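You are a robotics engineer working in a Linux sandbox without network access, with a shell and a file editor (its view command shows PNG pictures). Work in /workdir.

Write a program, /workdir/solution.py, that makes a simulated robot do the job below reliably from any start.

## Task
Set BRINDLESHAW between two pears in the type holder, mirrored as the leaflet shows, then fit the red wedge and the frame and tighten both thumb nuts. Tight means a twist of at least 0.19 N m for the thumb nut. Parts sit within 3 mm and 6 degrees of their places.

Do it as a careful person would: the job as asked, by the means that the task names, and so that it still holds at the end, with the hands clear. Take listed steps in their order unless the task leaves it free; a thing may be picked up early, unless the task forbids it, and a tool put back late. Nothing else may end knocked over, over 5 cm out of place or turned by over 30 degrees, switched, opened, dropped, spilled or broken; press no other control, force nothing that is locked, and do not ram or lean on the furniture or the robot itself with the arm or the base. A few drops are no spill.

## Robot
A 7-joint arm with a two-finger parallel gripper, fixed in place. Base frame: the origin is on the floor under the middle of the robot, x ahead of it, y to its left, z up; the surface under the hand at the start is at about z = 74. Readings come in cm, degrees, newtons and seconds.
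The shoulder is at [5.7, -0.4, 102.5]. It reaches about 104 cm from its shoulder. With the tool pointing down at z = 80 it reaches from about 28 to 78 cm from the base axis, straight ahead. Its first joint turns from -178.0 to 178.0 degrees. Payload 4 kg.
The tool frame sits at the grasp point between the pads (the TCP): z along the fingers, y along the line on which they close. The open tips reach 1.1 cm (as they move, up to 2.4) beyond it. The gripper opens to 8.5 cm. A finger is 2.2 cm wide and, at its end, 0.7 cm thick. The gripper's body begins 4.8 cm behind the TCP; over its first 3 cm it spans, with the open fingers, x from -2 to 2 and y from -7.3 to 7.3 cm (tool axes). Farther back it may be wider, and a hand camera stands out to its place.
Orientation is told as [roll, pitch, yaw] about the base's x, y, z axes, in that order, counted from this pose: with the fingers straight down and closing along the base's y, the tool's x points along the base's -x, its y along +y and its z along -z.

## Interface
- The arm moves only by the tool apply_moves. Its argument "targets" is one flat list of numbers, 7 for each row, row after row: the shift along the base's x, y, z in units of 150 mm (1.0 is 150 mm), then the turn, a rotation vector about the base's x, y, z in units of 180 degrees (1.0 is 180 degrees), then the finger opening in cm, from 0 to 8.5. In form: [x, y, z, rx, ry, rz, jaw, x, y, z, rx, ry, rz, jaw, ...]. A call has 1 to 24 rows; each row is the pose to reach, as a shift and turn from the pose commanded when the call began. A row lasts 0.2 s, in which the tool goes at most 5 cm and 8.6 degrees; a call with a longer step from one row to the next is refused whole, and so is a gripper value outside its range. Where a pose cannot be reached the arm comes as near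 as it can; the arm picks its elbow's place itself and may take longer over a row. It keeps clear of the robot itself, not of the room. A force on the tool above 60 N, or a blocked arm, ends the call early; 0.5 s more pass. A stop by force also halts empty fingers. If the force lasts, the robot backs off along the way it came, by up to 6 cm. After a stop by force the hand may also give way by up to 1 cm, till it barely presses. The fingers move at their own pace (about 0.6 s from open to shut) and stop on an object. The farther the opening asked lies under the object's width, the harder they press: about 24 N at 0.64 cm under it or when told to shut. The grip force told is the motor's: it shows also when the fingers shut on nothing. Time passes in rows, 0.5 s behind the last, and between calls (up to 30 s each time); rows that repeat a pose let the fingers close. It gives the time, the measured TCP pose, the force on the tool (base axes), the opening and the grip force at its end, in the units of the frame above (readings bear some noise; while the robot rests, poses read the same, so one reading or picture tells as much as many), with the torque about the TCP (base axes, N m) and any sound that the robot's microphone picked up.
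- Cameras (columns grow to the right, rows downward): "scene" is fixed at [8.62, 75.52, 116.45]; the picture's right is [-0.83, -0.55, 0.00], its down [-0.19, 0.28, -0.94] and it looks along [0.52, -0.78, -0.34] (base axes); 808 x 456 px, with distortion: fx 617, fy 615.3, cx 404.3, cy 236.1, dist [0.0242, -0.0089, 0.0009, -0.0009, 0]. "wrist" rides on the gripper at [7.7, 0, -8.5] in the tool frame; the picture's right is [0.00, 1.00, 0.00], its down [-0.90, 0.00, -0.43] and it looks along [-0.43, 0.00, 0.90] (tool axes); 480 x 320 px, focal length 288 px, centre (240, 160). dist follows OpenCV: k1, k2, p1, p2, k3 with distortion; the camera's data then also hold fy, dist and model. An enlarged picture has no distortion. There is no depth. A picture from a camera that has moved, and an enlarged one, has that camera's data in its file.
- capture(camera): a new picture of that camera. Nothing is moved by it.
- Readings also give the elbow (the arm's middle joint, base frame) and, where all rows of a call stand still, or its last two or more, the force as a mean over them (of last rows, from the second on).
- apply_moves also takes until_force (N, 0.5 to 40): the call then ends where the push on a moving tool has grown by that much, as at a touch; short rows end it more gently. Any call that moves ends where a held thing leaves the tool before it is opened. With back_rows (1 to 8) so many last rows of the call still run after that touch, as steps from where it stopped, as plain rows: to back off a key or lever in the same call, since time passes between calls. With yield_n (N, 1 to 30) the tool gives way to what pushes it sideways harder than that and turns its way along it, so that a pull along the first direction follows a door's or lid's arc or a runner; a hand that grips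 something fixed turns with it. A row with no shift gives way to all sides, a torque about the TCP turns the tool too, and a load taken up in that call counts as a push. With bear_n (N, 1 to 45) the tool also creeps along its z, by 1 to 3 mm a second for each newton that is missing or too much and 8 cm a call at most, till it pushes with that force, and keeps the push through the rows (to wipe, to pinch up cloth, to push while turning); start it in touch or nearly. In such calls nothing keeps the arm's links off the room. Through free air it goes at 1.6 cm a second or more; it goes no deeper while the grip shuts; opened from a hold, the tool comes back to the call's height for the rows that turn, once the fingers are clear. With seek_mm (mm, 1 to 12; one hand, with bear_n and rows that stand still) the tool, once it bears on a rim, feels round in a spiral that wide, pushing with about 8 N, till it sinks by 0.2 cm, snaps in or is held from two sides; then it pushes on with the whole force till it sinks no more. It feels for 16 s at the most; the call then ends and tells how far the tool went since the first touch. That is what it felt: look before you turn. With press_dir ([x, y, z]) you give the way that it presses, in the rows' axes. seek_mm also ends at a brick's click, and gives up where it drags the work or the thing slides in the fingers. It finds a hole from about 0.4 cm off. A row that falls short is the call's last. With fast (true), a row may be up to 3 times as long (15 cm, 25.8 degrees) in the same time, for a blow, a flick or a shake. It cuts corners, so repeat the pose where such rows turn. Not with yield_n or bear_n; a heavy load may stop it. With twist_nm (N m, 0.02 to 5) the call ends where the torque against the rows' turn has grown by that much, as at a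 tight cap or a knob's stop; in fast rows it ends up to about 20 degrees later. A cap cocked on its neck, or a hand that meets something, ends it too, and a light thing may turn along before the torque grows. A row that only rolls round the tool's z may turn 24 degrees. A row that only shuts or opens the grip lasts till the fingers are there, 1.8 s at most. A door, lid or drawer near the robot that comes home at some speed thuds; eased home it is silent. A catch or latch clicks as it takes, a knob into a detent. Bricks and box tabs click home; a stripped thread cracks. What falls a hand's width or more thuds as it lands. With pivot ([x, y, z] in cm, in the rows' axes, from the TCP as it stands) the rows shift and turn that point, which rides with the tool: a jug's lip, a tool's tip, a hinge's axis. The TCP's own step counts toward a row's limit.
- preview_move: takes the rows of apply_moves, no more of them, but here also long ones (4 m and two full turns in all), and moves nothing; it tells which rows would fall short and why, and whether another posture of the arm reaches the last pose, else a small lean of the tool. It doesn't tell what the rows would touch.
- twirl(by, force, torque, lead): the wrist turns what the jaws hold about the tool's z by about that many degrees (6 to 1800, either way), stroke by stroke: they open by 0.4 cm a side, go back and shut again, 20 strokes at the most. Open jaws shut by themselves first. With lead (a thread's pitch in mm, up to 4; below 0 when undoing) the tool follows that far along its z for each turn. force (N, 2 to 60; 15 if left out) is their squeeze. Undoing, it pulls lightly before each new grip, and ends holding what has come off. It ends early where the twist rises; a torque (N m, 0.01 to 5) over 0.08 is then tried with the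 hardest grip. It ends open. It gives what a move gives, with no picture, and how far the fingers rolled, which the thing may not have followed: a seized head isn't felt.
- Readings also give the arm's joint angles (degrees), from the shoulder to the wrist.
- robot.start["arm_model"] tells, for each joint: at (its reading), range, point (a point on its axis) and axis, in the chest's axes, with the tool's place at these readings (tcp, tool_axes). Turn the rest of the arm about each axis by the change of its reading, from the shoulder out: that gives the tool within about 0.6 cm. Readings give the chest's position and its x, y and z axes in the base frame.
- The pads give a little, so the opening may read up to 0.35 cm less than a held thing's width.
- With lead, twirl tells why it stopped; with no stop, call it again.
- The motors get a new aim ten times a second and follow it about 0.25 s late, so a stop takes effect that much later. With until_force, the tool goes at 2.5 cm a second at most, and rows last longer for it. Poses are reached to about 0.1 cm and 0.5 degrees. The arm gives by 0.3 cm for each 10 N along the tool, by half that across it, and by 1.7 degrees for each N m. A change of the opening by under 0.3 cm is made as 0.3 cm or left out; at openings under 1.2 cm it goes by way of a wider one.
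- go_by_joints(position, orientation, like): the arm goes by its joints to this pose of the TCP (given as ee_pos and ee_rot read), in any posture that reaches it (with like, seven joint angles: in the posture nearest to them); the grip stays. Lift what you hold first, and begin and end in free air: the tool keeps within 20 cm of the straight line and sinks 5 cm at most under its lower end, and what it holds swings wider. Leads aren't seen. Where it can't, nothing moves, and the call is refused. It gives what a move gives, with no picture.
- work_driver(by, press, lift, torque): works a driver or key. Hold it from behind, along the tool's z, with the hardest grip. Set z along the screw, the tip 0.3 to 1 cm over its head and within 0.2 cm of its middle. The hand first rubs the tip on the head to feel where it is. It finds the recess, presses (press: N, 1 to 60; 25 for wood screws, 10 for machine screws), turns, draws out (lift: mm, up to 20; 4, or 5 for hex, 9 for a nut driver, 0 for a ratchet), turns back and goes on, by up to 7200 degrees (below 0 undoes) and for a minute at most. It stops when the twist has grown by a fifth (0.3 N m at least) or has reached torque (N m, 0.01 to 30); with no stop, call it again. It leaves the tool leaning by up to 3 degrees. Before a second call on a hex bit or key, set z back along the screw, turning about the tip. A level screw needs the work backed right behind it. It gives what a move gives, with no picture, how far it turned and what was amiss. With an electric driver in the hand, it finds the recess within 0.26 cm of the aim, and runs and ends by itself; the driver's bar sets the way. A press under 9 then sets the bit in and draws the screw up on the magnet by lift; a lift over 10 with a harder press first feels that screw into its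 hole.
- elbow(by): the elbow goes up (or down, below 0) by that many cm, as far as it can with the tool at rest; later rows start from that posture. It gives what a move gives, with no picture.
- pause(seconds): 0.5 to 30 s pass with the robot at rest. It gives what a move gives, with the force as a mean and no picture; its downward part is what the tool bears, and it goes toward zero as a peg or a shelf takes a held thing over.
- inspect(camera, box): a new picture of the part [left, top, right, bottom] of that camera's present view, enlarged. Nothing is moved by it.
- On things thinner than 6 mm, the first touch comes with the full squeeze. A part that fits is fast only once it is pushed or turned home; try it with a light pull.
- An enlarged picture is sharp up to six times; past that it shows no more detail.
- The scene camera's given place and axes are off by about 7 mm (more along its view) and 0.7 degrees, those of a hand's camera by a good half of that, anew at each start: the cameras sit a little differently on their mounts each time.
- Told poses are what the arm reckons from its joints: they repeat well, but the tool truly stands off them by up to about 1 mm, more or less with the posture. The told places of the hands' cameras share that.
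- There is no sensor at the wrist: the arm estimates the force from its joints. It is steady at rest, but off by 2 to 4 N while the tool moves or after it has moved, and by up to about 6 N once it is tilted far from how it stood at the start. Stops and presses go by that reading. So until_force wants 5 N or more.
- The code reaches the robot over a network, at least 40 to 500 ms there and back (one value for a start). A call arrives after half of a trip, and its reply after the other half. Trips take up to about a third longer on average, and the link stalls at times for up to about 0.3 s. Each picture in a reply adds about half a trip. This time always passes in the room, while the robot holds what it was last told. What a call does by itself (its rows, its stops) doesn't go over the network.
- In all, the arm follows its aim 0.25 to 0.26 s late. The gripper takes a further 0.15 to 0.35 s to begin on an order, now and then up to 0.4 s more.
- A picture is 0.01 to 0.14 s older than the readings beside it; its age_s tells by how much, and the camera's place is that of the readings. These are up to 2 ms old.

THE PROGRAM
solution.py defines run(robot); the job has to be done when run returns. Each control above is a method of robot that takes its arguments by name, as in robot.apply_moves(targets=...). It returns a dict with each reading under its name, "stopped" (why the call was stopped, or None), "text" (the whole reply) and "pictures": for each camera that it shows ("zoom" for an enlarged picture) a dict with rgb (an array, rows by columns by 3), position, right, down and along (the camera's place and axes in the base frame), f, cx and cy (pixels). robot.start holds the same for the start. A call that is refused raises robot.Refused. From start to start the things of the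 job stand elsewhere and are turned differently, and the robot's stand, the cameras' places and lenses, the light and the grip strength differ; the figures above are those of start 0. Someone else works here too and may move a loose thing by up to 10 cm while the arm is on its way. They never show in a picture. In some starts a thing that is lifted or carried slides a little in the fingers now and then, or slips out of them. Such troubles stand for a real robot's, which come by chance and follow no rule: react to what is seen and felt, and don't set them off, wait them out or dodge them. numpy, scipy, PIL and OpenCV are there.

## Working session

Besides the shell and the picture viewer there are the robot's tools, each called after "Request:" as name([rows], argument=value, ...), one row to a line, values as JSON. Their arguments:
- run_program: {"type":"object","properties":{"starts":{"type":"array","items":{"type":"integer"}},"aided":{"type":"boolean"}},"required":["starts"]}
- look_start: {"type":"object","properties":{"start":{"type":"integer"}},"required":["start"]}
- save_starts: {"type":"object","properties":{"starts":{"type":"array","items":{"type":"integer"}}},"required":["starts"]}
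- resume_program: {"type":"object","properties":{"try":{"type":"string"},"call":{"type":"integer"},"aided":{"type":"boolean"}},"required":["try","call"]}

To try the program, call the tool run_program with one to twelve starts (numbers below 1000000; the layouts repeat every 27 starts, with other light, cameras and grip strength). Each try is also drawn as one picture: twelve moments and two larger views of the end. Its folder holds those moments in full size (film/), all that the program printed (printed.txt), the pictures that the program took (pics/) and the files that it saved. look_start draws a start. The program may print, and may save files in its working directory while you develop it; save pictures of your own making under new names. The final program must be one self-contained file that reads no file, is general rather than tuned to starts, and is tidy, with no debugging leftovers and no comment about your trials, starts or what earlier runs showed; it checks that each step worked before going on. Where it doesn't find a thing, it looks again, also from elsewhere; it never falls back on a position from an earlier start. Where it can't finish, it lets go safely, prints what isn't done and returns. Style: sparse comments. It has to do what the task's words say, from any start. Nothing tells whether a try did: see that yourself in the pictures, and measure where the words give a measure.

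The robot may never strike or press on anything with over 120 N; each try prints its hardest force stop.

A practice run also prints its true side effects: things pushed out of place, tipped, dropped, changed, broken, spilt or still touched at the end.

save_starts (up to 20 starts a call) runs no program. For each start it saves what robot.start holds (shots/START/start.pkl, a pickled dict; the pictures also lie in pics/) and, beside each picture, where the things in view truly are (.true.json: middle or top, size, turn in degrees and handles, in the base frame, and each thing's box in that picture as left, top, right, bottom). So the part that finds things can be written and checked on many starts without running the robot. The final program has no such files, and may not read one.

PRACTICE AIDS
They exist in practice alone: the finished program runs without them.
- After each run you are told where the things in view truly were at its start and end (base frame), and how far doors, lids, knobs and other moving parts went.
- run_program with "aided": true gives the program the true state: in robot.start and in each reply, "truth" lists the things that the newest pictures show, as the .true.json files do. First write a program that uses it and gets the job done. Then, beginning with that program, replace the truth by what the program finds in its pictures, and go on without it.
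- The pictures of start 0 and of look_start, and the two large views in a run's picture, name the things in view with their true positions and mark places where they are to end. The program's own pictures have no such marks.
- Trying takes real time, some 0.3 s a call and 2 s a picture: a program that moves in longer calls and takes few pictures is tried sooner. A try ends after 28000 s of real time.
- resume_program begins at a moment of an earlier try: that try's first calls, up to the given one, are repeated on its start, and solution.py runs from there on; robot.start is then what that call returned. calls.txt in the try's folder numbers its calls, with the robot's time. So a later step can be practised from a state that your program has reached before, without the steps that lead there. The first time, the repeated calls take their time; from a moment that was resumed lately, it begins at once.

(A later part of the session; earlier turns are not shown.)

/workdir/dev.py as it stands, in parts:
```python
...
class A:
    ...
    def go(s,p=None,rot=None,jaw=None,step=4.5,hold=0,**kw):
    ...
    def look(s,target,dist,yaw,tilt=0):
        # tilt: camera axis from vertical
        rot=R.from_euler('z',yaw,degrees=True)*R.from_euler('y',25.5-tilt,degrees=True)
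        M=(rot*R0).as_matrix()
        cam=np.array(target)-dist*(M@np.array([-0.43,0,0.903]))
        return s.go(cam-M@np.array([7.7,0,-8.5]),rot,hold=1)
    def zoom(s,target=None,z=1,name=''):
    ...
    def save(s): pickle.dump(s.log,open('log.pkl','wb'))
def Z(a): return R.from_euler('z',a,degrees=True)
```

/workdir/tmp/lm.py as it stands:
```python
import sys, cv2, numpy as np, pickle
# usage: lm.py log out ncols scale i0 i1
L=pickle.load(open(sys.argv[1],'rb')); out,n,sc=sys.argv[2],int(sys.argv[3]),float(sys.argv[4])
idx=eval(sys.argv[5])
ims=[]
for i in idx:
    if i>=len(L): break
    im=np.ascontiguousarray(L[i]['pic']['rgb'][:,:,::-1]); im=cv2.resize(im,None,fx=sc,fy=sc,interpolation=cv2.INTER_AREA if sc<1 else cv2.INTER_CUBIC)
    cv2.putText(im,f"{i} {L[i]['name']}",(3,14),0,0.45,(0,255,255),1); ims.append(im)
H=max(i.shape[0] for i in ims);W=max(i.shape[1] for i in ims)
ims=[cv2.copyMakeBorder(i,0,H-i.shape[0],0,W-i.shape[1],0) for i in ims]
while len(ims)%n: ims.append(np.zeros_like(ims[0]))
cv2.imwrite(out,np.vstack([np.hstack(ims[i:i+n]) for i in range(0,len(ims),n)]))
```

View /workdir/tmp/a.png

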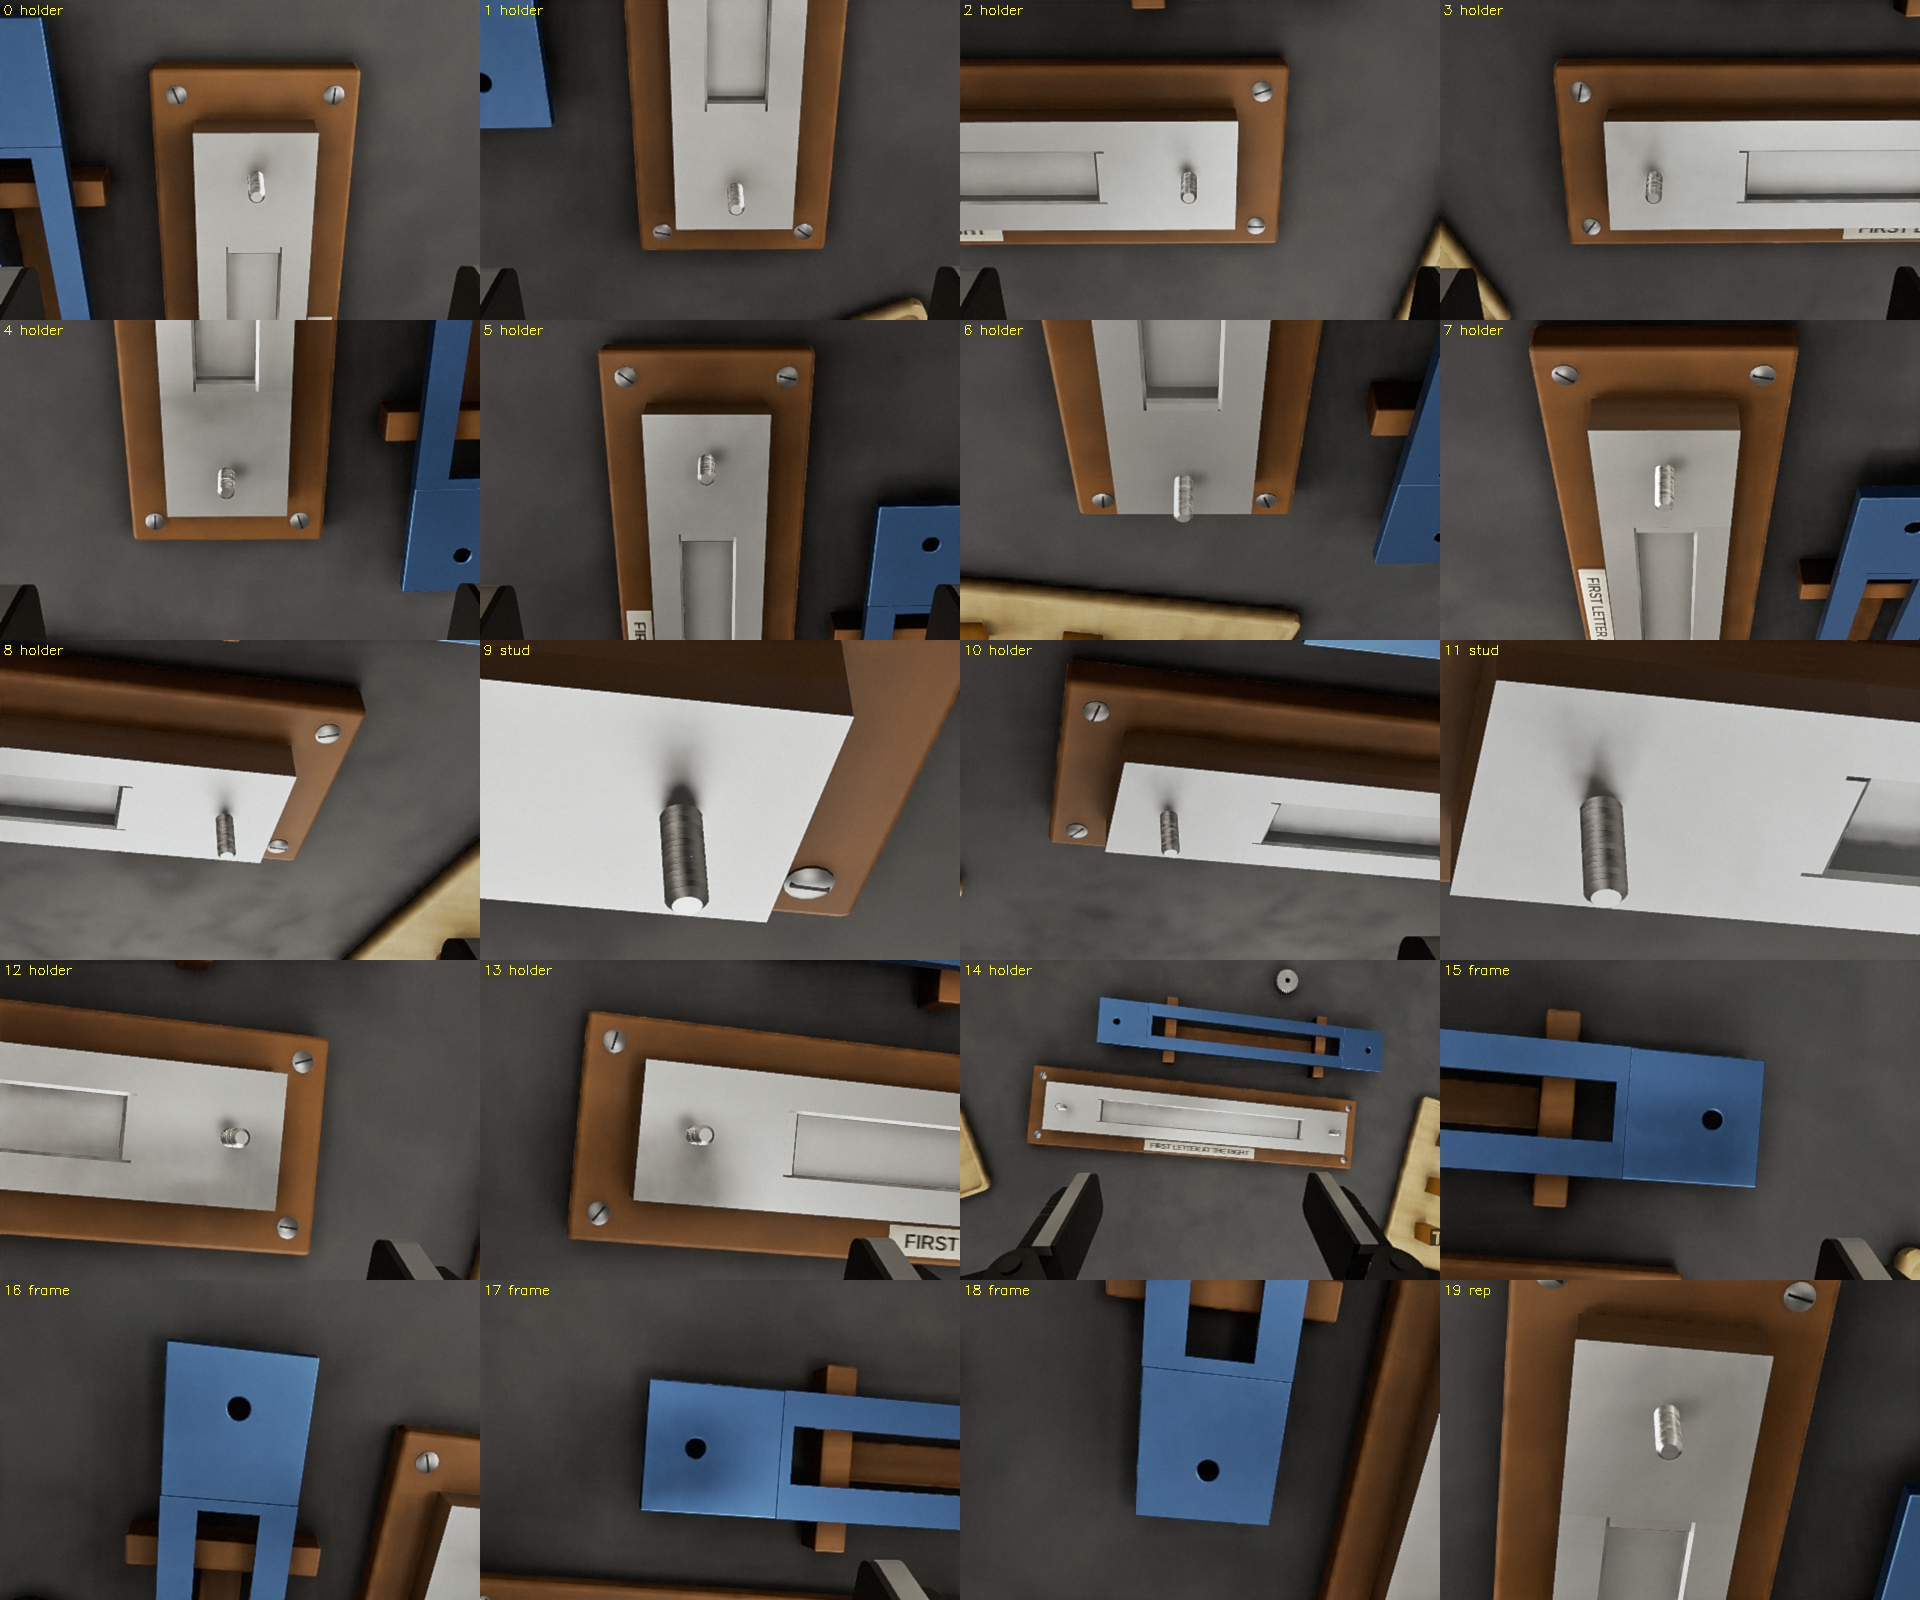

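View /workdir/tmp/b.png

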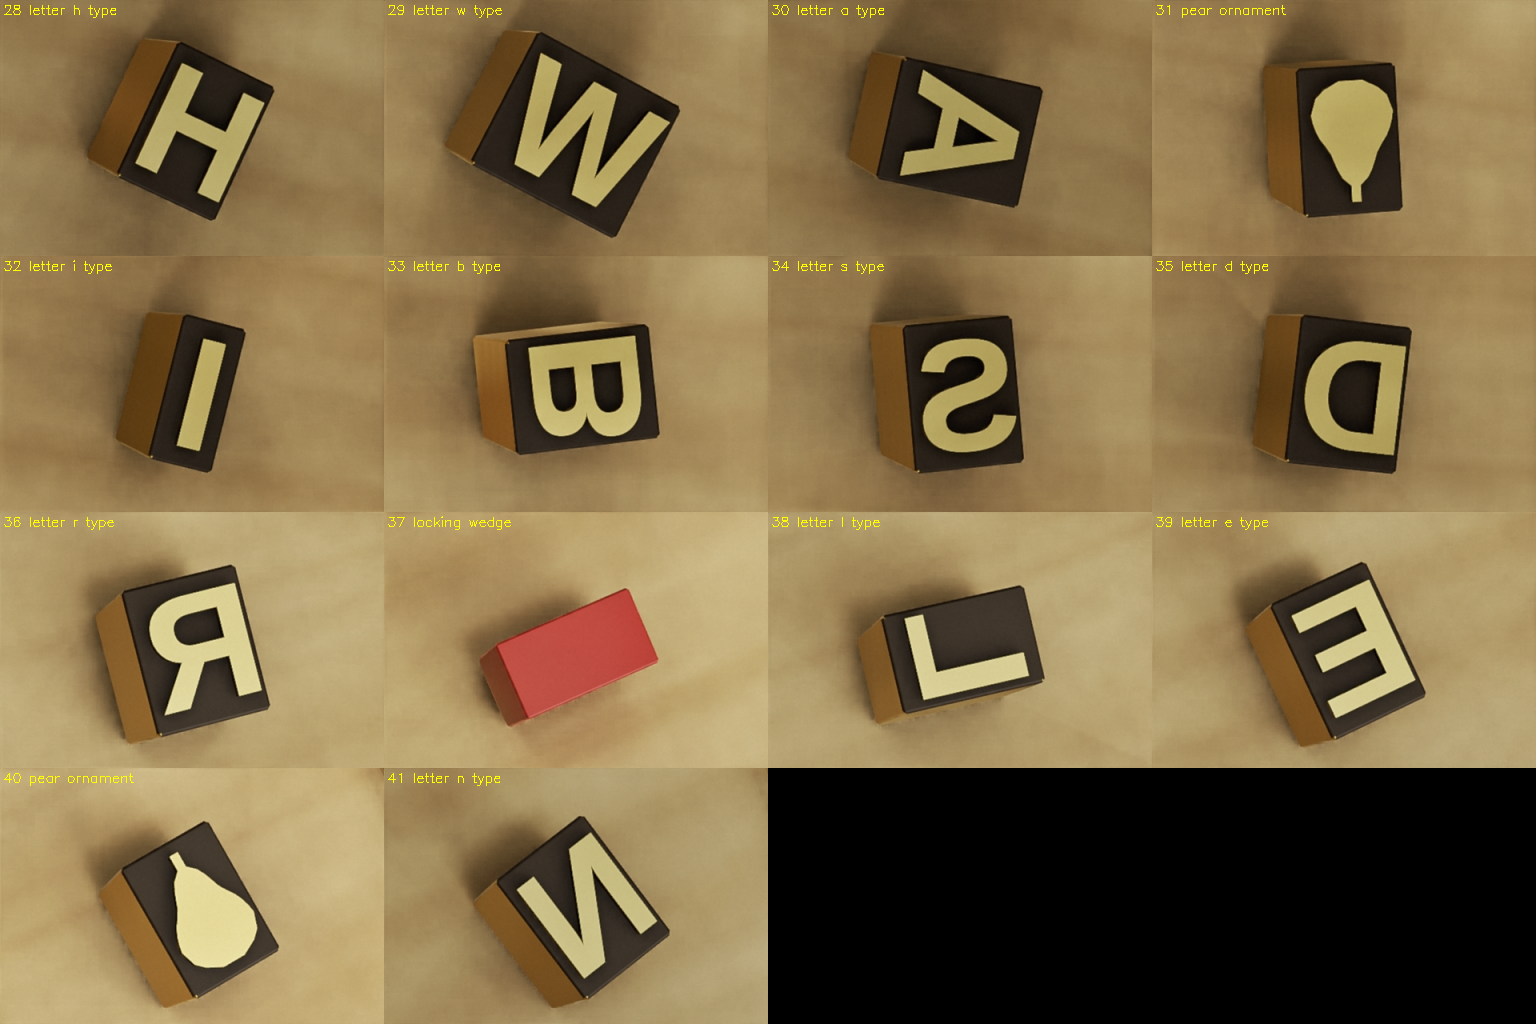

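```bash
cd /workdir; head -16 runs/006_start0/printed.txt | cut -c1-170; python3 - <<'E'
import pickle,numpy as np,cv2
from scipy.spatial.transform import Rotation as R
np.set_printoptions(precision=3,suppress=True,linewidth=150)
L=pickle.load(open('runs/006_start0/log.pkl','rb'))
g0=None
for l in L[19:28]:
    p=l['pic']; g=cv2.cvtColor(p['rgb'],cv2.COLOR_RGB2GRAY).astype(np.float32)
    if g0 is None: g0=g
    W=np.eye(2,3,dtype=np.float32)
    cv2.findTransformECC(g0,g,W,cv2.MOTION_TRANSLATION)
    A=np.array([p['right'],p['down'],p['along']]); d=A@(np.array([56.3,11,76.3])-p['position'])
    print(l['pos'],l['rot'],p['position'],p['along'],'img',W[:,2],'pred',np.round(p['f']*d[:2]/d[2]+[p['cx'],p['cy']],2),p['f'],p['cx'],p['cy'])
R0=R.from_matrix(np.diag([-1.,1,-1]))
for l in L[:19:2]:
    p=l['pic'];M=(R.from_euler('xyz',l['rot'],degrees=True)*R0).as_matrix()
    print(M.T@(p['position']-l['pos']),M.T@p['along'],M.T@p['right'])
E
```

```text
go [ 50.  -9. 100.] -> [50.04, -8.95, 99.99] [-0.2, 0.2, 0.0] F [1.1, -1.7, -0.8] w 8.53 0.0 J [-12.9, 21.6, -2.0, 88.3, 1.0, 70.2, -169.3] None
go [ 50.  -9. 100.] -> [50.0, -9.0, 99.98] [0.3, -0.1, 90.3] F [0.3, -0.5, -0.9] w 8.53 0.0 J [-27.1, 23.4, -22.5, 87.6, 9.2, 71.1, -86.4] None
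go [ 57.   -21.26  87.67] -> [57.02, -21.24, 87.63] [0.3, -0.1, 90.1] F [-0.1, -1.8, -0.2] w 8.53 0.1 J [-32.7, 43.3, -18.3, 77.0, 14.1, 62.2, -77.5] None
go [57.    6.24 87.67] -> [57.0, 6.34, 87.63] [0.1, 0.1, 90.0] F [0.6, -0.3, 0.6] w 8.53 0.0 J [-4.1, 38.7, -18.5, 86.3, 13.7, 57.4, -108.0] None
go [ 58.76 -19.5   87.67] -> [58.75, -19.55, 87.68] [0.1, -0.1, 179.9] F [1.3, -0.6, -0.4] w 8.53 0.0 J [-40.7, 49.5, -40.9, 74.3, 32.5, 68.0, -2.3] None
go [58.76  8.   87.67] -> [58.74, 8.03, 87.68] [0.1, -0.1, 179.9] F [-0.6, 0.6, -0.9] w 8.53 0.0 J [-13.0, 45.8, -39.9, 81.2, 30.9, 64.2, -32.0] None
go [ 57.   -17.74  87.67] -> [57.03, -17.73, 87.63] [0.1, 0.3, -90.0] F [1.6, -0.3, -0.3] w 8.53 0.1 J [-49.0, 55.4, -61.9, 79.5, 48.8, 73.6, 74.5] None
go [57.    9.76 87.67] -> [56.98, 9.84, 87.73] [-0.1, 0.0, -90.0] F [-0.2, -1.2, -0.2] w 8.53 0.1 J [-20.0, 52.6, -60.6, 84.2, 47.0, 71.0, 43.5] None
go [ 57.   -11.65  87.2 ] -> [57.02, -11.65, 87.21] [-0.2, -24.5, -89.9] F [-0.7, -1.2, 0.5] w 8.53 0.0 J [-25.6, 49.4, -48.5, 88.3, 61.4, 76.2, 49.2] None
go [57.   15.85 87.2 ] -> [56.98, 15.91, 87.22] [0.0, -24.5, -89.9] F [2.5, -0.8, -0.4] w 8.53 0.0 J [7.9, 56.7, -47.3, 70.4, 54.5, 90.2, 32.1] None
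go [ 64.85 -19.5   87.2 ] -> [64.06, -16.16, 87.19] [0.2, -24.4, -171.5] F [-0.6, -0.1, -1.4] w 8.53 0.0 J [-12.8, 76.2, -19.4, 9.9, 27.3, 117.5, 20.5] None
go [64.85  8.   87.2 ] -> [64.03, 11.42, 87.11] [0.2, -24.4, -171.4] F [1.7, -0.5, -1.2] w 8.53 0.0 J [8.8, 75.5, -21.2, 12.0, 18.6, 117.6, -5.1] None
go [ 53.7  -19.5   84.32] -> [52.88, -16.15, 84.31] [7.3, 25.3, -171.4] F [-1.0, -2.5, 0.4] w 8.53 0.1 J [-52.1, 36.2, -40.5, 119.7, 76.0, 16.6, -41.9] None
go [53.7   8.   84.32] -> [52.91, 11.45, 84.29] [7.4, 25.3, -171.4] F [0.0, -0.8, -0.7] w 8.53 0.0 J [-4.4, 34.6, -36.4, 120.3, 82.2, 33.2, -89.0] None
go [53.69 -6.   95.32] -> [52.89, -2.61, 95.32] [7.4, 25.3, -171.3] F [-1.2, -1.1, -0.1] w 8.53 0.1 J [-49.0, 25.5, -63.8, 116.1, 54.6, 37.0, -41.0] None
go [ 62.7  -22.    85.02] -> [61.89, -18.68, 84.98] [7.3, 25.3, -171.4] F [1.2, 0.1, 0.9] w 8.53 0.0 J [-52.7, 48.1, -51.0, 101.4, 67.7, 31.8, -27.6] None
[56.2, 12.24, 85.81] [3.8, 0.0, -82.3] [54.6  19.81 94.21] [ 0.117 -0.417 -0.901] img [-0. -0.] pred [226.83  52.6 ] 864.2 256.5 34.9
[56.22, 12.29, 85.9] [3.8, 0.1, -82.3] [54.61 19.79 94.27] [ 0.116 -0.417 -0.901] img [ 0.108 -0.886] pred [228.17  50.6 ] 863.9 257.7 34.5
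[56.23, 12.24, 85.88] [3.8, 0.1, -82.3] [54.62 19.8  94.28] [ 0.117 -0.417 -0.901] img [-0.763 -0.318] pred [227.12  52.17] 864.2 257.7 35.8
[56.25, 12.27, 85.84] [3.8, 0.0, -82.3] [54.63 19.83 94.25] [ 0.117 -0.417 -0.901] img [ 0.413 -0.143] pred [227.85  52.24] 863.9 258.6 34.8
[56.16, 12.26, 85.82] [3.8, 0.0, -82.2] [54.64 19.83 94.23] [ 0.117 -0.417 -0.901] img [-0.975 -0.584] pred [223.83  52.22] 864.2 255.3 34.3
[56.15, 12.26, 85.88] [3.8, 0.1, -82.2] [54.59 19.78 94.28] [ 0.115 -0.417 -0.902] img [ 0.516 -1.879] pred [227.25  50.54] 864.2 255.0 34.9
[56.2, 12.26, 85.75] [3.5, 0.0, -82.3] [54.63 19.83 94.2 ] [ 0.113 -0.418 -0.902] img [-0.353 -1.057] pred [226.53  51.56] 863.9 254.4 33.0
[56.26, 12.29, 85.83] [3.6, 0.1, -82.2] [54.71 19.86 94.21] [ 0.114 -0.417 -0.902] img [-0.292 -0.012] pred [225.82  52.71] 864.2 258.0 33.1
[56.26, 12.29, 85.84] [3.6, 0.0, -82.2] [54.71 19.86 94.21] [ 0.114 -0.417 -0.902] img [-0.363  0.842] pred [225.86  53.8 ] 863.9 258.0 34.2
[ 7.655  0.028 -8.433] [-0.431 -0.002  0.903] [-0.001  1.     0.001]
[ 7.675 -0.029 -8.403] [-0.43  -0.002  0.903] [-0.001  1.     0.001]
[ 7.744  0.005 -8.38 ] [-0.43  -0.001  0.903] [-0.003  1.    -0.001]
[ 7.754  0.009 -8.402] [-0.43  -0.001  0.903] [-0.001  1.     0.   ]
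[ 7.705 -0.048 -8.448] [-0.429 -0.002  0.903] [-0.     1.     0.002]
[ 7.679  0.01  -8.491] [-0.43  -0.003  0.903] [-0.002  1.     0.003]
[ 7.675 -0.049 -8.414] [-0.43  -0.001  0.903] [-0.001  1.    -0.   ]
[ 7.679 -0.039 -8.413] [-0.431 -0.002  0.903] [-0.002  1.     0.001]
[ 7.682  0.011 -8.398] [-0.432 -0.     0.902] [-0.  1. -0.]
[ 7.643 -0.01  -8.388] [-0.431  0.     0.902] [0. 1. 0.]
```

```bash
cd /workdir; cat > geo.py <<'E'
import numpy as np, cv2, pickle
from scipy.spatial.transform import Rotation as R
from scipy.optimize import least_squares
from scipy.ndimage import map_coordinates, gaussian_filter1d
np.set_printoptions(precision=3,suppress=True,linewidth=150)
class V:
    off=0.5
    def __init__(s,pic,m=np.zeros(6)):
        s.rgb=pic['rgb'].astype(np.float32); s.f=pic['f']; s.c=np.array([pic['cx'],pic['cy']])
        s.A0=R.from_matrix(np.array([pic['right'],pic['down'],pic['along']]).T).as_matrix(); s.p0=np.array(pic['position'],float); s.set(m)
    def set(s,m):
        s.A=s.A0@R.from_rotvec(m[3:6],degrees=True).as_matrix(); s.p=s.p0+s.A0@m[:3]; return s
    def proj(s,P):
        d=(P-s.p)@s.A; return s.f*d[...,:2]/d[...,2:]+s.c-s.off
    def plane(s,px,z):
        px=np.asarray(px,float)
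        d=np.concatenate([(px+s.off-s.c)/s.f,np.ones(px.shape[:-1]+(1,))],-1)@s.A.T
        return s.p+d*((z-s.p[2])/d[...,2:])
    def rect(s,c,yaw,hw,hh,res):
        u,v=np.meshgrid(np.arange(-hw,hw,res)+res/2,-(np.arange(-hh,hh,res)+res/2))
        P=np.array(c)+np.stack([u,v,0*u],-1)@Rz(yaw).T
        q=s.proj(P).astype(np.float32)
        return cv2.remap(s.rgb,q[...,0],q[...,1],cv2.INTER_CUBIC)
def Rz(a): return R.from_euler('z',a,degrees=True).as_matrix()
def rectpts(L,W,step=0.25,margin=0.15):
    P=[];N=[]
    for sg in (-1,1):
        for x in np.linspace(-1,1,max(3,int(L/step))): P.append([x*(1-2*margin/L)*.5,sg*.5,0]);N.append([0,sg,0])
        for y in np.linspace(-1,1,max(3,int(W/step*2))): P.append([sg*.5,y*(1-2*margin/W)*.5,0]);N.append([sg,0,0])
    return np.array(P),np.array(N,float)
def edges(v,img,P,N,r,thr=8):
    T=np.cross([0,0,1.],N)
    a=v.proj(P); t=v.proj(P+.01*T)-a; n=np.stack([t[:,1],-t[:,0]],-1); n/=np.linalg.norm(n,axis=1)[:,None]
    dn=((v.proj(P+.01*N)-a)*n).sum(1); n*=np.sign(dn)[:,None]; sc=np.abs(dn)*100
    k=max(3,int(r*np.median(sc)))
    s=np.arange(-k,k+.1,.5); q=a[:,None]+s[None,:,None]*n[:,None]
    pr=map_coordinates(img,[q[...,1],q[...,0]],order=1,cval=np.nan)
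    g=-gaussian_filter1d(pr,1.6,axis=1,order=1,mode='nearest')*2
    ok=np.isfinite(g).all(1); g=np.nan_to_num(g); i=g.argmax(1); ok&=(i>0)&(i<len(s)-1); i=np.clip(i,1,len(s)-2); j=np.arange(len(P))
    y0,y1,y2=g[j,i-1],g[j,i],g[j,i+1]; ok&=y1>thr
    d=s[i]+.5*.5*(y0-y2)/np.minimum(y0-2*y1+y2,-1e-6)
    return ok,a+d[:,None]*n,n,sc
E
cat > tmp/cal1.py <<'E'
import sys; sys.path.insert(0,'.')
from geo import *
L=pickle.load(open('runs/006_start0/log.pkl','rb'))
vs=[V(l['pic']) for l in L if l['name'] in('holder',)]
print(vs[5].plane([[162,95],[290,95]],76.3),vs[4].plane([[167,196],[288,196]],76.3))
U,N=rectpts(31.6,4.6)
x=np.r_[np.zeros(6),56.9,-5.9,76.5,-90,31.6,4.6]
def model(x): return x[6:9]+(U*[x[10],x[11],0])@Rz(x[9]).T, N@Rz(x[9]).T
for r in (.9,.6,.3,.15,.1):
    P,NN=model(x); E=[edges(v.set(x),v.rgb[...,2],P,NN,r,12) for v in vs]
    def res(x):
        P,_=model(x); return [((v.set(x).proj(P[e[0]])-e[1][e[0]])*e[2][e[0]]).sum(1)/e[3][e[0]] for v,e in zip(vs,E)]
    x=least_squares(lambda x:np.concatenate(res(x)),x,loss='soft_l1',f_scale=.03).x
    print(x,[f'{np.median(np.abs(a)):.3f}/{len(a)}' for a in res(x)])
np.save('tmp/cal0.npy',x)
E
python3 tmp/cal1.py
```

```text
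[[54.165 10.639 76.3  ]
 [58.802 10.634 76.3  ]] [[ 54.146 -20.984  76.3  ]
 [ 58.879 -21.003  76.3  ]]
[ -0.176  -0.097   0.05   -0.068   0.355   0.044  56.461  -4.988  76.552 -89.996  31.577   4.615] ['0.006/71', '0.009/96', '0.004/83', '0.010/94', '0.008/99', '0.017/74', '0.008/103', '0.007/131', '0.012/78', '0.010/83', '0.008/113', '0.010/115', '0.019/252']
[ -0.243  -0.115  -0.021  -0.1     0.557   0.048  56.462  -4.968  76.556 -90.006  31.623   4.635] ['0.004/106', '0.009/106', '0.007/119', '0.014/130', '0.011/94', '0.009/117', '0.011/100', '0.017/141', '0.012/108', '0.011/125', '0.012/108', '0.010/126', '0.013/324']
[ -0.236  -0.115  -0.024  -0.097   0.535   0.057  56.464  -4.967  76.555 -90.008  31.625   4.632] ['0.003/106', '0.007/106', '0.007/115', '0.011/128', '0.009/94', '0.013/118', '0.011/101', '0.016/139', '0.012/108', '0.011/127', '0.011/109', '0.010/126', '0.014/324']
[ -0.235  -0.114  -0.024  -0.096   0.535   0.057  56.464  -4.967  76.555 -90.008  31.625   4.632] ['0.003/106', '0.007/106', '0.007/115', '0.011/128', '0.009/94', '0.013/118', '0.010/102', '0.016/139', '0.012/109', '0.011/127', '0.012/109', '0.010/126', '0.014/324']
[ -0.235  -0.114  -0.024  -0.097   0.535   0.057  56.464  -4.967  76.555 -90.008  31.624   4.632] ['0.003/106', '0.007/106', '0.007/115', '0.011/128', '0.009/95', '0.013/118', '0.010/101', '0.016/139', '0.012/109', '0.011/127', '0.012/109', '0.010/126', '0.014/324']
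```

```bash
cd /workdir; cat > tmp/meas.py <<'E'
import sys; sys.path.insert(0,'.')
from geo import *
L=pickle.load(open('runs/006_start0/log.pkl','rb')); x=np.load('tmp/cal0.npy')
vs=[V(l['pic'],x) for l in L]
C=x[6:9]; Q=Rz(x[9])
def grid(im,x0,y0,res,step=.5):
    im=np.clip(im,0,255).astype(np.uint8).copy()
    h,w=im.shape[:2]
    for u in np.arange(np.ceil(x0/step)*step,x0+w*res,step):
        c=int(round((u-x0)/res)); cv2.line(im,(c,0),(c,14),(255,255,0),1); cv2.putText(im,f'{u:.1f}',(c-14,26),0,.35,(255,0,0),1)
    return im
ims=[]
for i,s in ((0,1),(4,1),(2,1),(12,1),(1,-1),(5,-1),(3,-1),(13,-1)):
    im=vs[i].rect(C+Q@[s*12.5,0,0],x[9],3.5,1.5,.01); ims.append(grid(im,s*12.5-3.5,0,.01))
    g=im[100:200,:,2].mean(0); d=np.gradient(gaussian_filter1d(g,2)); xs=s*12.5-3.5+(np.arange(len(g))+.5)*.01
    from scipy.signal import find_peaks
    print(i,'x',[(round(xs[k],3),round(d[k],1)) for k in find_peaks(np.abs(d),height=1.5)[0] if abs(xs[k])<12])
    g=im[:,(10 if s>0 else 620):(80 if s>0 else 690),2].mean(1); d=np.gradient(gaussian_filter1d(g,1)); ys=1.5-(np.arange(len(g))+.5)*.01
    print(i,'y',[(round(ys[k],3),round(d[k],1)) for k in find_peaks(np.abs(d),height=1.5)[0]])
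cv2.imwrite('tmp/a.png',np.hstack([np.vstack(ims[:4]),np.vstack(ims[4:])])[:,:,::-1])
def tri(obs):
    f=lambda P:np.concatenate([vs[i].proj(P)-np.array(p) for i,p in obs])
    r=least_squares(f,C); return (r.x-C)@Q, np.abs(r.fun).max()
print('stud R',tri([(9,(206.5,266)),(2,(228.5,197)),(12,(241,177)),(0,(257,197)),(4,(226,172))]))
print('stud L',tri([(11,(166,258)),(3,(213.5,197)),(13,(226,175)),(1,(257,208)),(5,(226,159))]))
E
python3 tmp/meas.py
```

```text
0 x [(np.float64(10.465), np.float32(-4.9)), (np.float64(10.525), np.float32(6.7))]
0 y [(np.float64(1.135), np.float32(-9.0)), (np.float64(1.035), np.float32(2.3)), (np.float64(-0.975), np.float32(-11.2)), (np.float64(-1.065), np.float32(2.4)), (np.float64(-1.135), np.float32(13.8))]
4 x [(np.float64(10.275), np.float32(-6.6)), (np.float64(10.405), np.float32(7.4)), (np.float64(10.545), np.float32(2.8))]
4 y [(np.float64(1.145), np.float32(16.9)), (np.float64(1.035), np.float32(-26.7)), (np.float64(0.965), np.float32(2.4)), (np.float64(-0.815), np.float32(-1.7)), (np.float64(-0.985), np.float32(-4.9)), (np.float64(-1.035), np.float32(6.7)), (np.float64(-1.135), np.float32(12.3))]
2 x [(np.float64(10.475), np.float32(-10.8)), (np.float64(10.555), np.float32(14.7))]
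2 y [(np.float64(1.135), np.float32(-3.1)), (np.float64(1.065), np.float32(2.1)), (np.float64(-0.705), np.float32(-9.7)), (np.float64(-0.805), np.float32(1.5)), (np.float64(-0.975), np.float32(12.2)), (np.float64(-1.035), np.float32(-1.8)), (np.float64(-1.135), np.float32(5.8))]
12 x [(np.float64(10.435), np.float32(-8.4)), (np.float64(10.565), np.float32(12.9))]
12 y [(np.float64(1.145), np.float32(11.1)), (np.float64(1.025), np.float32(-20.8)), (np.float64(0.965), np.float32(2.6)), (np.float64(-1.005), np.float32(-5.2)), (np.float64(-1.045), np.float32(1.6)), (np.float64(-1.135), np.float32(8.5))]
1 x [(np.float64(-10.555), np.float32(-13.2)), (np.float64(-10.415), np.float32(-4.7)), (np.float64(-10.255), np.float32(8.5)), (np.float64(-10.065), np.float32(1.6))]
1 y [(np.float64(1.135), np.float32(-4.0)), (np.float64(1.035), np.float32(-4.2)), (np.float64(-0.985), np.float32(-10.8)), (np.float64(-1.035), np.float32(6.3)), (np.float64(-1.135), np.float32(11.2))]
5 x [(np.float64(-10.555), np.float32(-6.9)), (np.float64(-10.485), np.float32(4.5))]
5 y [(np.float64(1.125), np.float32(14.2)), (np.float64(1.005), np.float32(-20.2)), (np.float64(0.915), np.float32(2.1)), (np.float64(-1.055), np.float32(7.1)), (np.float64(-1.155), np.float32(3.0))]
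3 x [(np.float64(-10.575), np.float32(-16.6)), (np.float64(-10.495), np.float32(12.4))]
3 y [(np.float64(1.155), np.float32(-5.9)), (np.float64(1.075), np.float32(5.5)), (np.float64(-0.515), np.float32(-1.6)), (np.float64(-0.715), np.float32(-8.8)), (np.float64(-0.965), np.float32(10.2)), (np.float64(-1.035), np.float32(-1.7)), (np.float64(-1.115), np.float32(10.7))]
13 x [(np.float64(-10.495), np.float32(-14.3)), (np.float64(-10.425), np.float32(12.2))]
13 y [(np.float64(1.135), np.float32(8.1)), (np.float64(1.015), np.float32(-14.3)), (np.float64(0.955), np.float32(1.9)), (np.float64(-0.885), np.float32(-2.3)), (np.float64(-1.015), np.float32(-8.3)), (np.float64(-1.135), np.float32(19.2))]
stud R (array([14.001,  0.001,  1.544]), np.float64(0.7649343785941483))
stud L (array([-13.983,  -0.017,   1.516]), np.float64(2.1541584866494077))
```

View /workdir/tmp/a.png

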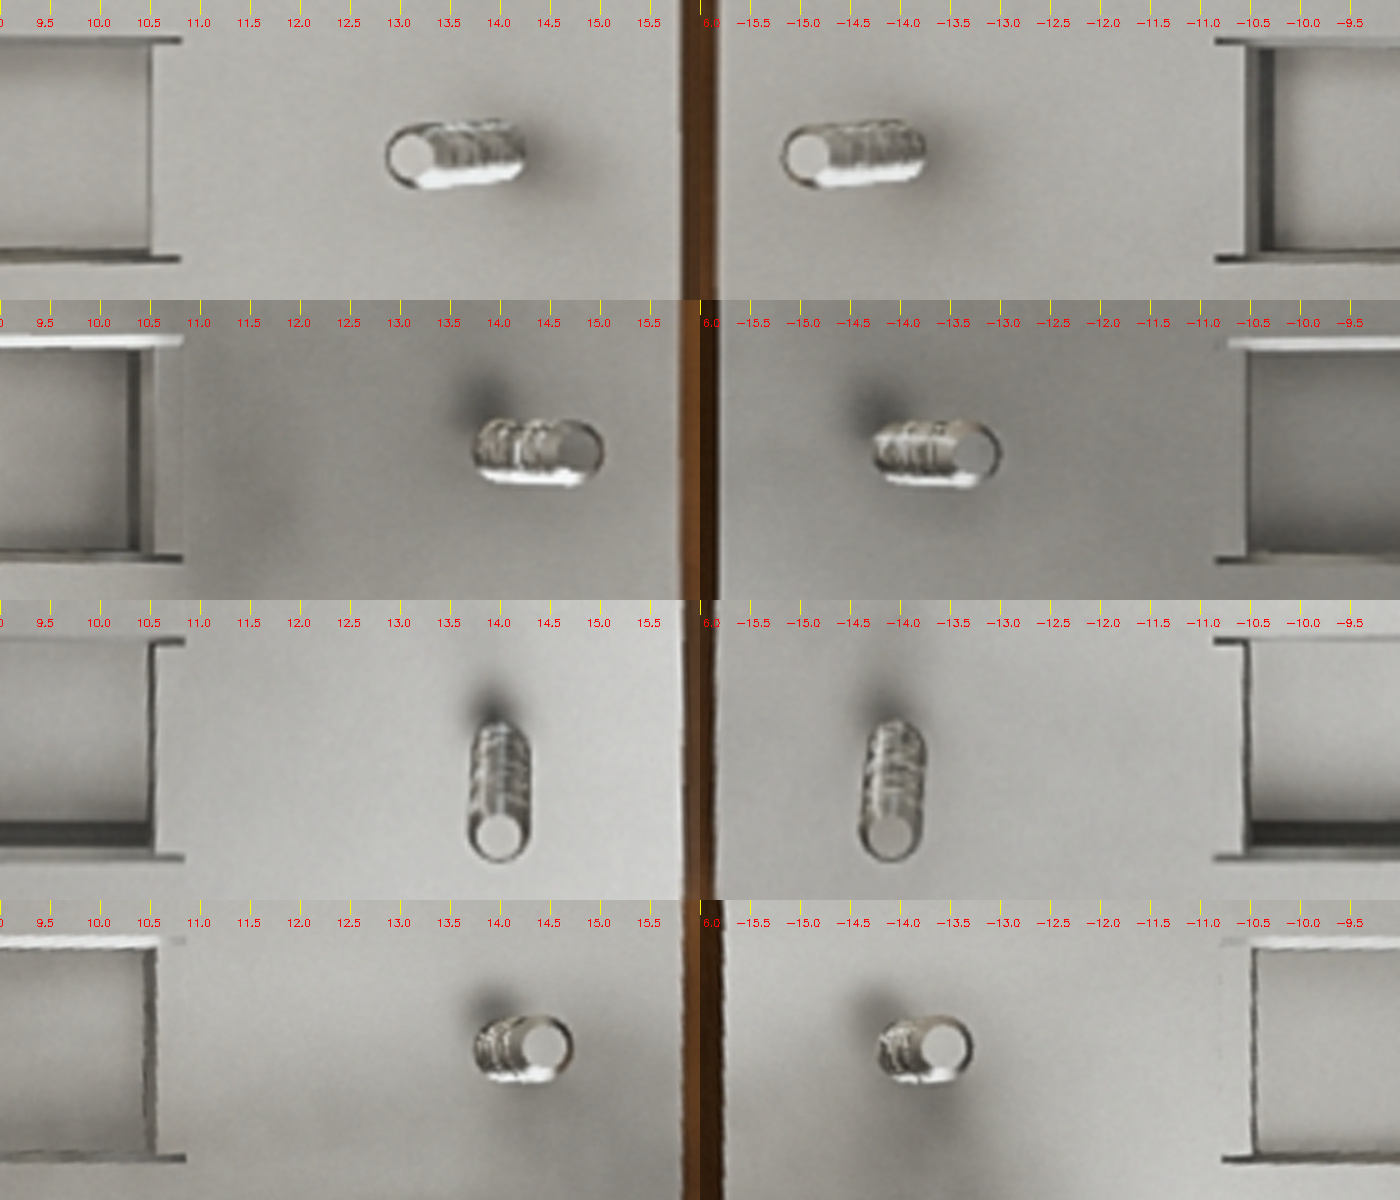

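```bash
cd /workdir; find / \( -name "*.ttf" -o -name "*.otf" \) 2>/dev/null | head -5
cat dev.py > solution.py; cat >> solution.py <<'E'
def run(robot):
    a=A(robot)
    T=robot.start['truth']; T=T['things'] if isinstance(T,dict) else T
    import io,contextlib
    with contextlib.redirect_stdout(io.StringIO()):
        a.go([50,-9,100],Z(0))
        a.go([50,-9,100],Z(90))
        a.go([55,10,95],Z(180))
        T=T[:14]+[dict(name='O',centre=[57.8,32,0]),dict(name='M',centre=[56.7,-35.4,0]),dict(name='T',centre=[45.5,-33.2,0])]
        for t in sorted(T,key=lambda t:-t['centre'][1]):
            c=np.array(t['centre'],float); c[2]=76.5
            yaw=180+np.degrees(np.arctan2(c[1],c[0]))
            a.look(c,18,yaw,0); a.zoom(c,6 if len(t['name'])>1 else 5,t['name'])
            a.look(c,17,yaw-20,32); a.zoom(c,5,t['name'])
        for y in (-20,2):
            a.look([66,y,76],19,180,0); a.zoom([66,y,76],2,'frame')
            a.look([66,y,76],19,100,25.5); a.zoom([66,y,76],2,'frame')
            a.look([66,y,76],19,260,25.5); a.zoom([66,y,76],2,'frame')
        a.look([75.7,3.1,75],24,180,0); a.zoom([75.7,3.1,75],6,'nut')
        a.look([75.7,3.1,75],24,90,0); a.zoom([75.7,3.1,75],6,'nut')
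        a.go([45,0,85],Z(180))
    for jaw in (0,2,3.5,8.5):
        a.go([45,0,78],jaw=jaw,hold=5); a.zoom(name='fing%g'%jaw)
        r=a.go([45,0,73],step=.25,until_force=5); print(r['text'])
        r=robot.pause(seconds=0.5); print(r['ee_pos'],r['wrist_force'])
        r=a.go(a.p+[0,0,2]); 
    a.go([70,0,90])
    r=a.go([85,0,90]); print(r['text']); print([k for k in r])
    r=a.go([75,0,90])
    a.save()
E
```

```text
(no output)
```

Request:
run_program(starts=[0], aided=true)

```text
start 0: the program ran to its end; ended at 158 s after 111 calls; force stops 0; side effects: none; picture: runs/007_start0/film.png
truly, at the start (base frame, cm): pear ornament middle [52.7, 29.6, 75.6], turned 128.0 degrees; letter b type middle [60.2, 26.8, 75.6], turned 36.0 degrees; letter r type middle [51.1, -34.3, 75.6], turned -104.0 degrees; letter i type middle [47.5, 27.2, 75.6], turned -69.0 degrees; letter n type middle [54.5, -46.6, 75.6], turned 93.0 degrees; letter d type middle [49.9, 22.0, 75.6], turned -68.0 degrees; letter l type middle [50.0, -39.9, 75.6], turned 160.0 degrees; letter e type middle [55.6, -41.0, 75.6], turned -96.0 degrees; letter s type middle [55.1, 24.4, 75.6], turned -56.0 degrees; letter h type middle [55.4, 37.1, 75.6], turned -76.0 degrees; letter a type middle [45.1, 32.3, 75.6], turned -152.0 degrees; letter w type middle [50.3, 34.7, 75.6], turned -78.0 degrees; pear ornament middle [48.9, -45.5, 75.6], turned -97.0 degrees; locking wedge middle [44.4, -38.8, 75.4], turned -12.0 degrees; locking frame middle [66.0, -9.1, 75.7], turned -89.0 degrees; thumb nut middle [75.7, 3.1, 74.5], turned -82.0 degrees
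truly, at the end (base frame, cm): pear ornament middle [52.7, 29.6, 75.6], turned 128.0 degrees; letter b type middle [60.2, 26.8, 75.6], turned 36.0 degrees; letter r type middle [51.1, -34.3, 75.6], turned -104.0 degrees; letter i type middle [47.5, 27.2, 75.6], turned -69.0 degrees; letter n type middle [54.5, -46.6, 75.6], turned 93.0 degrees; letter d type middle [49.9, 22.0, 75.6], turned -68.0 degrees; letter l type middle [50.0, -39.9, 75.6], turned 160.0 degrees; letter e type middle [55.6, -41.0, 75.6], turned -96.0 degrees; letter s type middle [55.1, 24.4, 75.6], turned -56.0 degrees; letter h type middle [55.4, 37.1, 75.6], turned -76.0 degrees; letter a type middle [45.1, 32.3, 75.6], turned -152.0 degrees; letter w type middle [50.3, 34.7, 75.6], turned -78.0 degrees; pear ornament middle [48.9, -45.5, 75.6], turned -97.0 degrees; locking wedge middle [44.4, -38.8, 75.4], turned -12.0 degrees; locking frame middle [66.0, -9.1, 75.7], turned -89.0 degrees; thumb nut middle [75.7, 3.1, 74.5], turned -82.0 degrees
, -1.3] w 3.47 0.0 J [6.5, 34.8, 9.4, 117.2, -11.4, 28.7, 11.3] None
go [45.  0. 78.] -> [44.98, 0.03, 77.96] [-0.1, 0.0, -180.0] F [0.3, -0.9, -0.9] w 8.53 0.1 J [6.4, 35.5, 9.3, 117.2, -11.5, 28.2, 11.4] None
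go [45.  0. 73.] -> [44.99, 0.05, 75.09] [0.0, 0.0, -180.0] F [-1.1, -0.5, 1.1] w 8.53 0.2 J [5.4, 39.5, 7.8, 117.8, -12.5, 23.6, 12.1] stopped in row 14: the force on the tool changed by as much as was asked; the commanded pose now lies on the row's line, as far along as the tool got
time_s: 148.5
ee_pos: [44.99, 0.05, 75.09]
ee_rot: [0.0, 0.0, -180.0]
wrist_force: [-1.1, -0.5, 1.1]
ft_torque: [0.02, -0.11, -0.06]
width: 8.53
grasp_force: 0.2
joint angles: [5.4, 39.5, 7.8, 117.8, -12.5, 23.6, 12.1]
elbow: [32.71, 1.99, 134.88]
joints allow a turn about the tool's z of: [240.0, -240.0]
chest position: [0.0, 0.0, 102.48]
chest axes: [[1.0, 0.0, 0.0], [0.0, 1.0, 0.0], [0.0, 0.0, 1.0]]
stopped in row 14: the force on the tool changed by as much as was asked; the commanded pose now lies on the row's line, as far along as the tool got
[45.01, 0.04, 75.09] [-0.9, -0.6, 0.5]
go [4.499e+01 5.000e-02 7.709e+01] -> [44.97, -0.03, 77.09] [-0.1, 0.1, -179.9] F [-0.2, -0.3, -0.3] w 8.53 0.1 J [5.9, 36.6, 8.7, 117.5, -11.7, 26.6, 11.6] None
go [70.  0. 90.] -> [69.98, -0.05, 90.03] [0.0, -0.1, -180.0] F [0.5, -0.6, -2.0] w 8.53 0.0 J [4.2, 52.6, 11.5, 50.7, -9.4, 77.5, 5.0] None
go [85.  0. 90.] -> [77.34, -0.02, 89.92] [-0.1, 0.3, -179.9] F [0.4, -1.8, -0.8] w 8.53 0.1 J [0.4, 74.2, 24.2, 2.5, -24.0, 103.3, 0.7] None
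time_s: 155.0
ee_pos: [77.34, -0.02, 89.92]
ee_rot: [-0.1, 0.3, -179.9]
wrist_force: [0.4, -1.8, -0.8]
ft_torque: [0.2, 0.01, -0.05]
width: 8.53
grasp_force: 0.1
joint angles: [0.4, 74.2, 24.2, 2.5, -24.0, 103.3, 0.7]
elbow: [46.59, -0.3, 113.72]
out of reach, approached as far as the arm can: row 3 (row 3: joint 4 at its end (1 is at the shoulder); short by 3.9 cm and 0.0 degrees)
joints allow a turn about the tool's z of: [170.0, -170.0]
chest position: [0.0, 0.0, 102.48]
chest axes: [[1.0, 0.0, 0.0], [0.0, 1.0, 0.0], [0.0, 0.0, 1.0]]
['stopped', 'text', 'time_s', 'ee_pos', 'ee_rot', 'wrist_force', 'ft_torque', 'width', 'grasp_force', 'joint angles', 'elbow', 'out of reach, approached as far as the arm can', "joints allow a turn about the tool's z of", 'chest position', 'chest axes', 'truth', 'pictures']
go [75.  0. 90.] -> [67.44, -0.08, 89.93] [-0.1, 0.2, -180.0] F [-1.0, -1.1, -1.6] w 8.53 0.0 J [12.6, 50.0, 29.7, 60.4, -23.3, 74.8, 13.9] None
```

```bash
cd /workdir; grep -v "^chest\|^elbow\|^joint\|^time" runs/007_start0/printed.txt | cut -c1-260 | head -40;  python3 tmp/lm.py runs/007_start0/log.pkl tmp/b.png 8 0.5 "range(50)"
```

```text
go [45.  0. 78.] -> [44.94, 0.07, 77.96] [-0.1, -0.1, 179.9] F [0.2, -0.4, -1.5] w 0.0 18.4 J [6.7, 35.5, 9.6, 117.3, -12.0, 28.3, 11.6] None
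go [45.  0. 73.] -> [44.92, 0.08, 76.4] [-0.1, -0.1, 179.9] F [1.2, -2.1, 1.2] w 0.0 18.4 J [6.1, 37.6, 8.7, 117.7, -12.5, 25.7, 12.1] stopped in row 9: the force on the tool changed by as much as was asked; the commanded pose now lies on the row's line, as fa
ee_pos: [44.92, 0.08, 76.4]
ee_rot: [-0.1, -0.1, 179.9]
wrist_force: [1.2, -2.1, 1.2]
ft_torque: [0.2, 0.19, 0.05]
width: 0.0
grasp_force: 18.4
stopped in row 9: the force on the tool changed by as much as was asked; the commanded pose now lies on the row's line, as far along as the tool got
[44.94, 0.08, 76.4] [1.3, -2.0, 0.8]
go [44.92  0.08 78.4 ] -> [44.99, 0.04, 78.42] [-0.1, 0.0, -180.0] F [1.4, -1.7, -1.5] w 0.0 18.1 J [6.7, 34.9, 9.7, 117.0, -11.7, 29.0, 11.5] None
go [45.  0. 78.] -> [45.06, -0.02, 78.01] [-0.1, 0.0, 180.0] F [1.9, -2.8, -1.0] w 2.01 0.1 J [6.5, 35.5, 9.5, 117.0, -11.8, 28.4, 11.6] None
go [45.  0. 73.] -> [45.09, -0.07, 76.42] [-0.1, -0.1, 180.0] F [1.5, -2.1, 0.4] w 2.01 0.1 J [5.9, 37.7, 8.7, 117.4, -12.3, 25.9, 12.1] stopped in row 9: the force on the tool changed by as much as was asked; the commanded pose now lies on the row's line, as 
ee_pos: [45.09, -0.07, 76.42]
ee_rot: [-0.1, -0.1, 180.0]
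wrist_force: [1.5, -2.1, 0.4]
ft_torque: [0.18, 0.24, 0.09]
width: 2.01
grasp_force: 0.1
stopped in row 9: the force on the tool changed by as much as was asked; the commanded pose now lies on the row's line, as far along as the tool got
[45.1, -0.07, 76.42] [1.5, -2.1, -0.1]
go [ 4.509e+01 -7.000e-02  7.842e+01] -> [45.02, 0.04, 78.44] [-0.1, 0.0, -180.0] F [-0.2, -1.0, -0.1] w 2.01 0.1 J [6.6, 34.9, 9.6, 117.0, -11.5, 29.0, 11.4] None
go [45.  0. 78.] -> [45.04, 0.05, 78.03] [-0.1, 0.0, 180.0] F [-0.7, -1.3, 0.2] w 3.47 0.0 J [6.6, 35.4, 9.4, 117.1, -11.7, 28.3, 11.4] None
go [45.  0. 73.] -> [44.96, 0.04, 76.33] [-0.1, 0.0, 180.0] F [-0.2, -0.5, 0.8] w 3.47 0.1 J [5.9, 37.7, 8.5, 117.6, -12.2, 25.5, 11.9] stopped in row 9: the force on the tool changed by as much as was asked; the commanded pose now lies on the row's line, as f
ee_pos: [44.96, 0.04, 76.33]
ee_rot: [-0.1, 0.0, 180.0]
wrist_force: [-0.2, -0.5, 0.8]
ft_torque: [0.01, -0.06, 0.07]
width: 3.47
grasp_force: 0.1
stopped in row 9: the force on the tool changed by as much as was asked; the commanded pose now lies on the row's line, as far along as the tool got
[44.98, 0.04, 76.34] [-0.1, -0.6, 0.4]
go [4.496e+01 4.000e-02 7.833e+01] -> [45.01, 0.0, 78.4] [-0.1, 0.1, -180.0] F [1.1, -1.7, -1.3] w 3.47 0.0 J [6.5, 34.8, 9.4, 117.2, -11.4, 28.7, 11.3] None
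go [45.  0. 78.] -> [44.98, 0.03, 77.96] [-0.1, 0.0, -180.0] F [0.3, -0.9, -0.9] w 8.53 0.1 J [6.4, 35.5, 9.3, 117.2, -11.5, 28.2, 11.4] None
go [45.  0. 73.] -> [44.99, 0.05, 75.09] [0.0, 0.0, -180.0] F [-1.1, -0.5, 1.1] w 8.53 0.2 J [5.4, 39.5, 7.8, 117.8, -12.5, 23.6, 12.1] stopped in row 14: the force on the tool changed by as much as was asked; the commanded pose now lies on the row's line, as 
ee_pos: [44.99, 0.05, 75.09]
ee_rot: [0.0, 0.0, -180.0]
wrist_force: [-1.1, -0.5, 1.1]
ft_torque: [0.02, -0.11, -0.06]
width: 8.53
```

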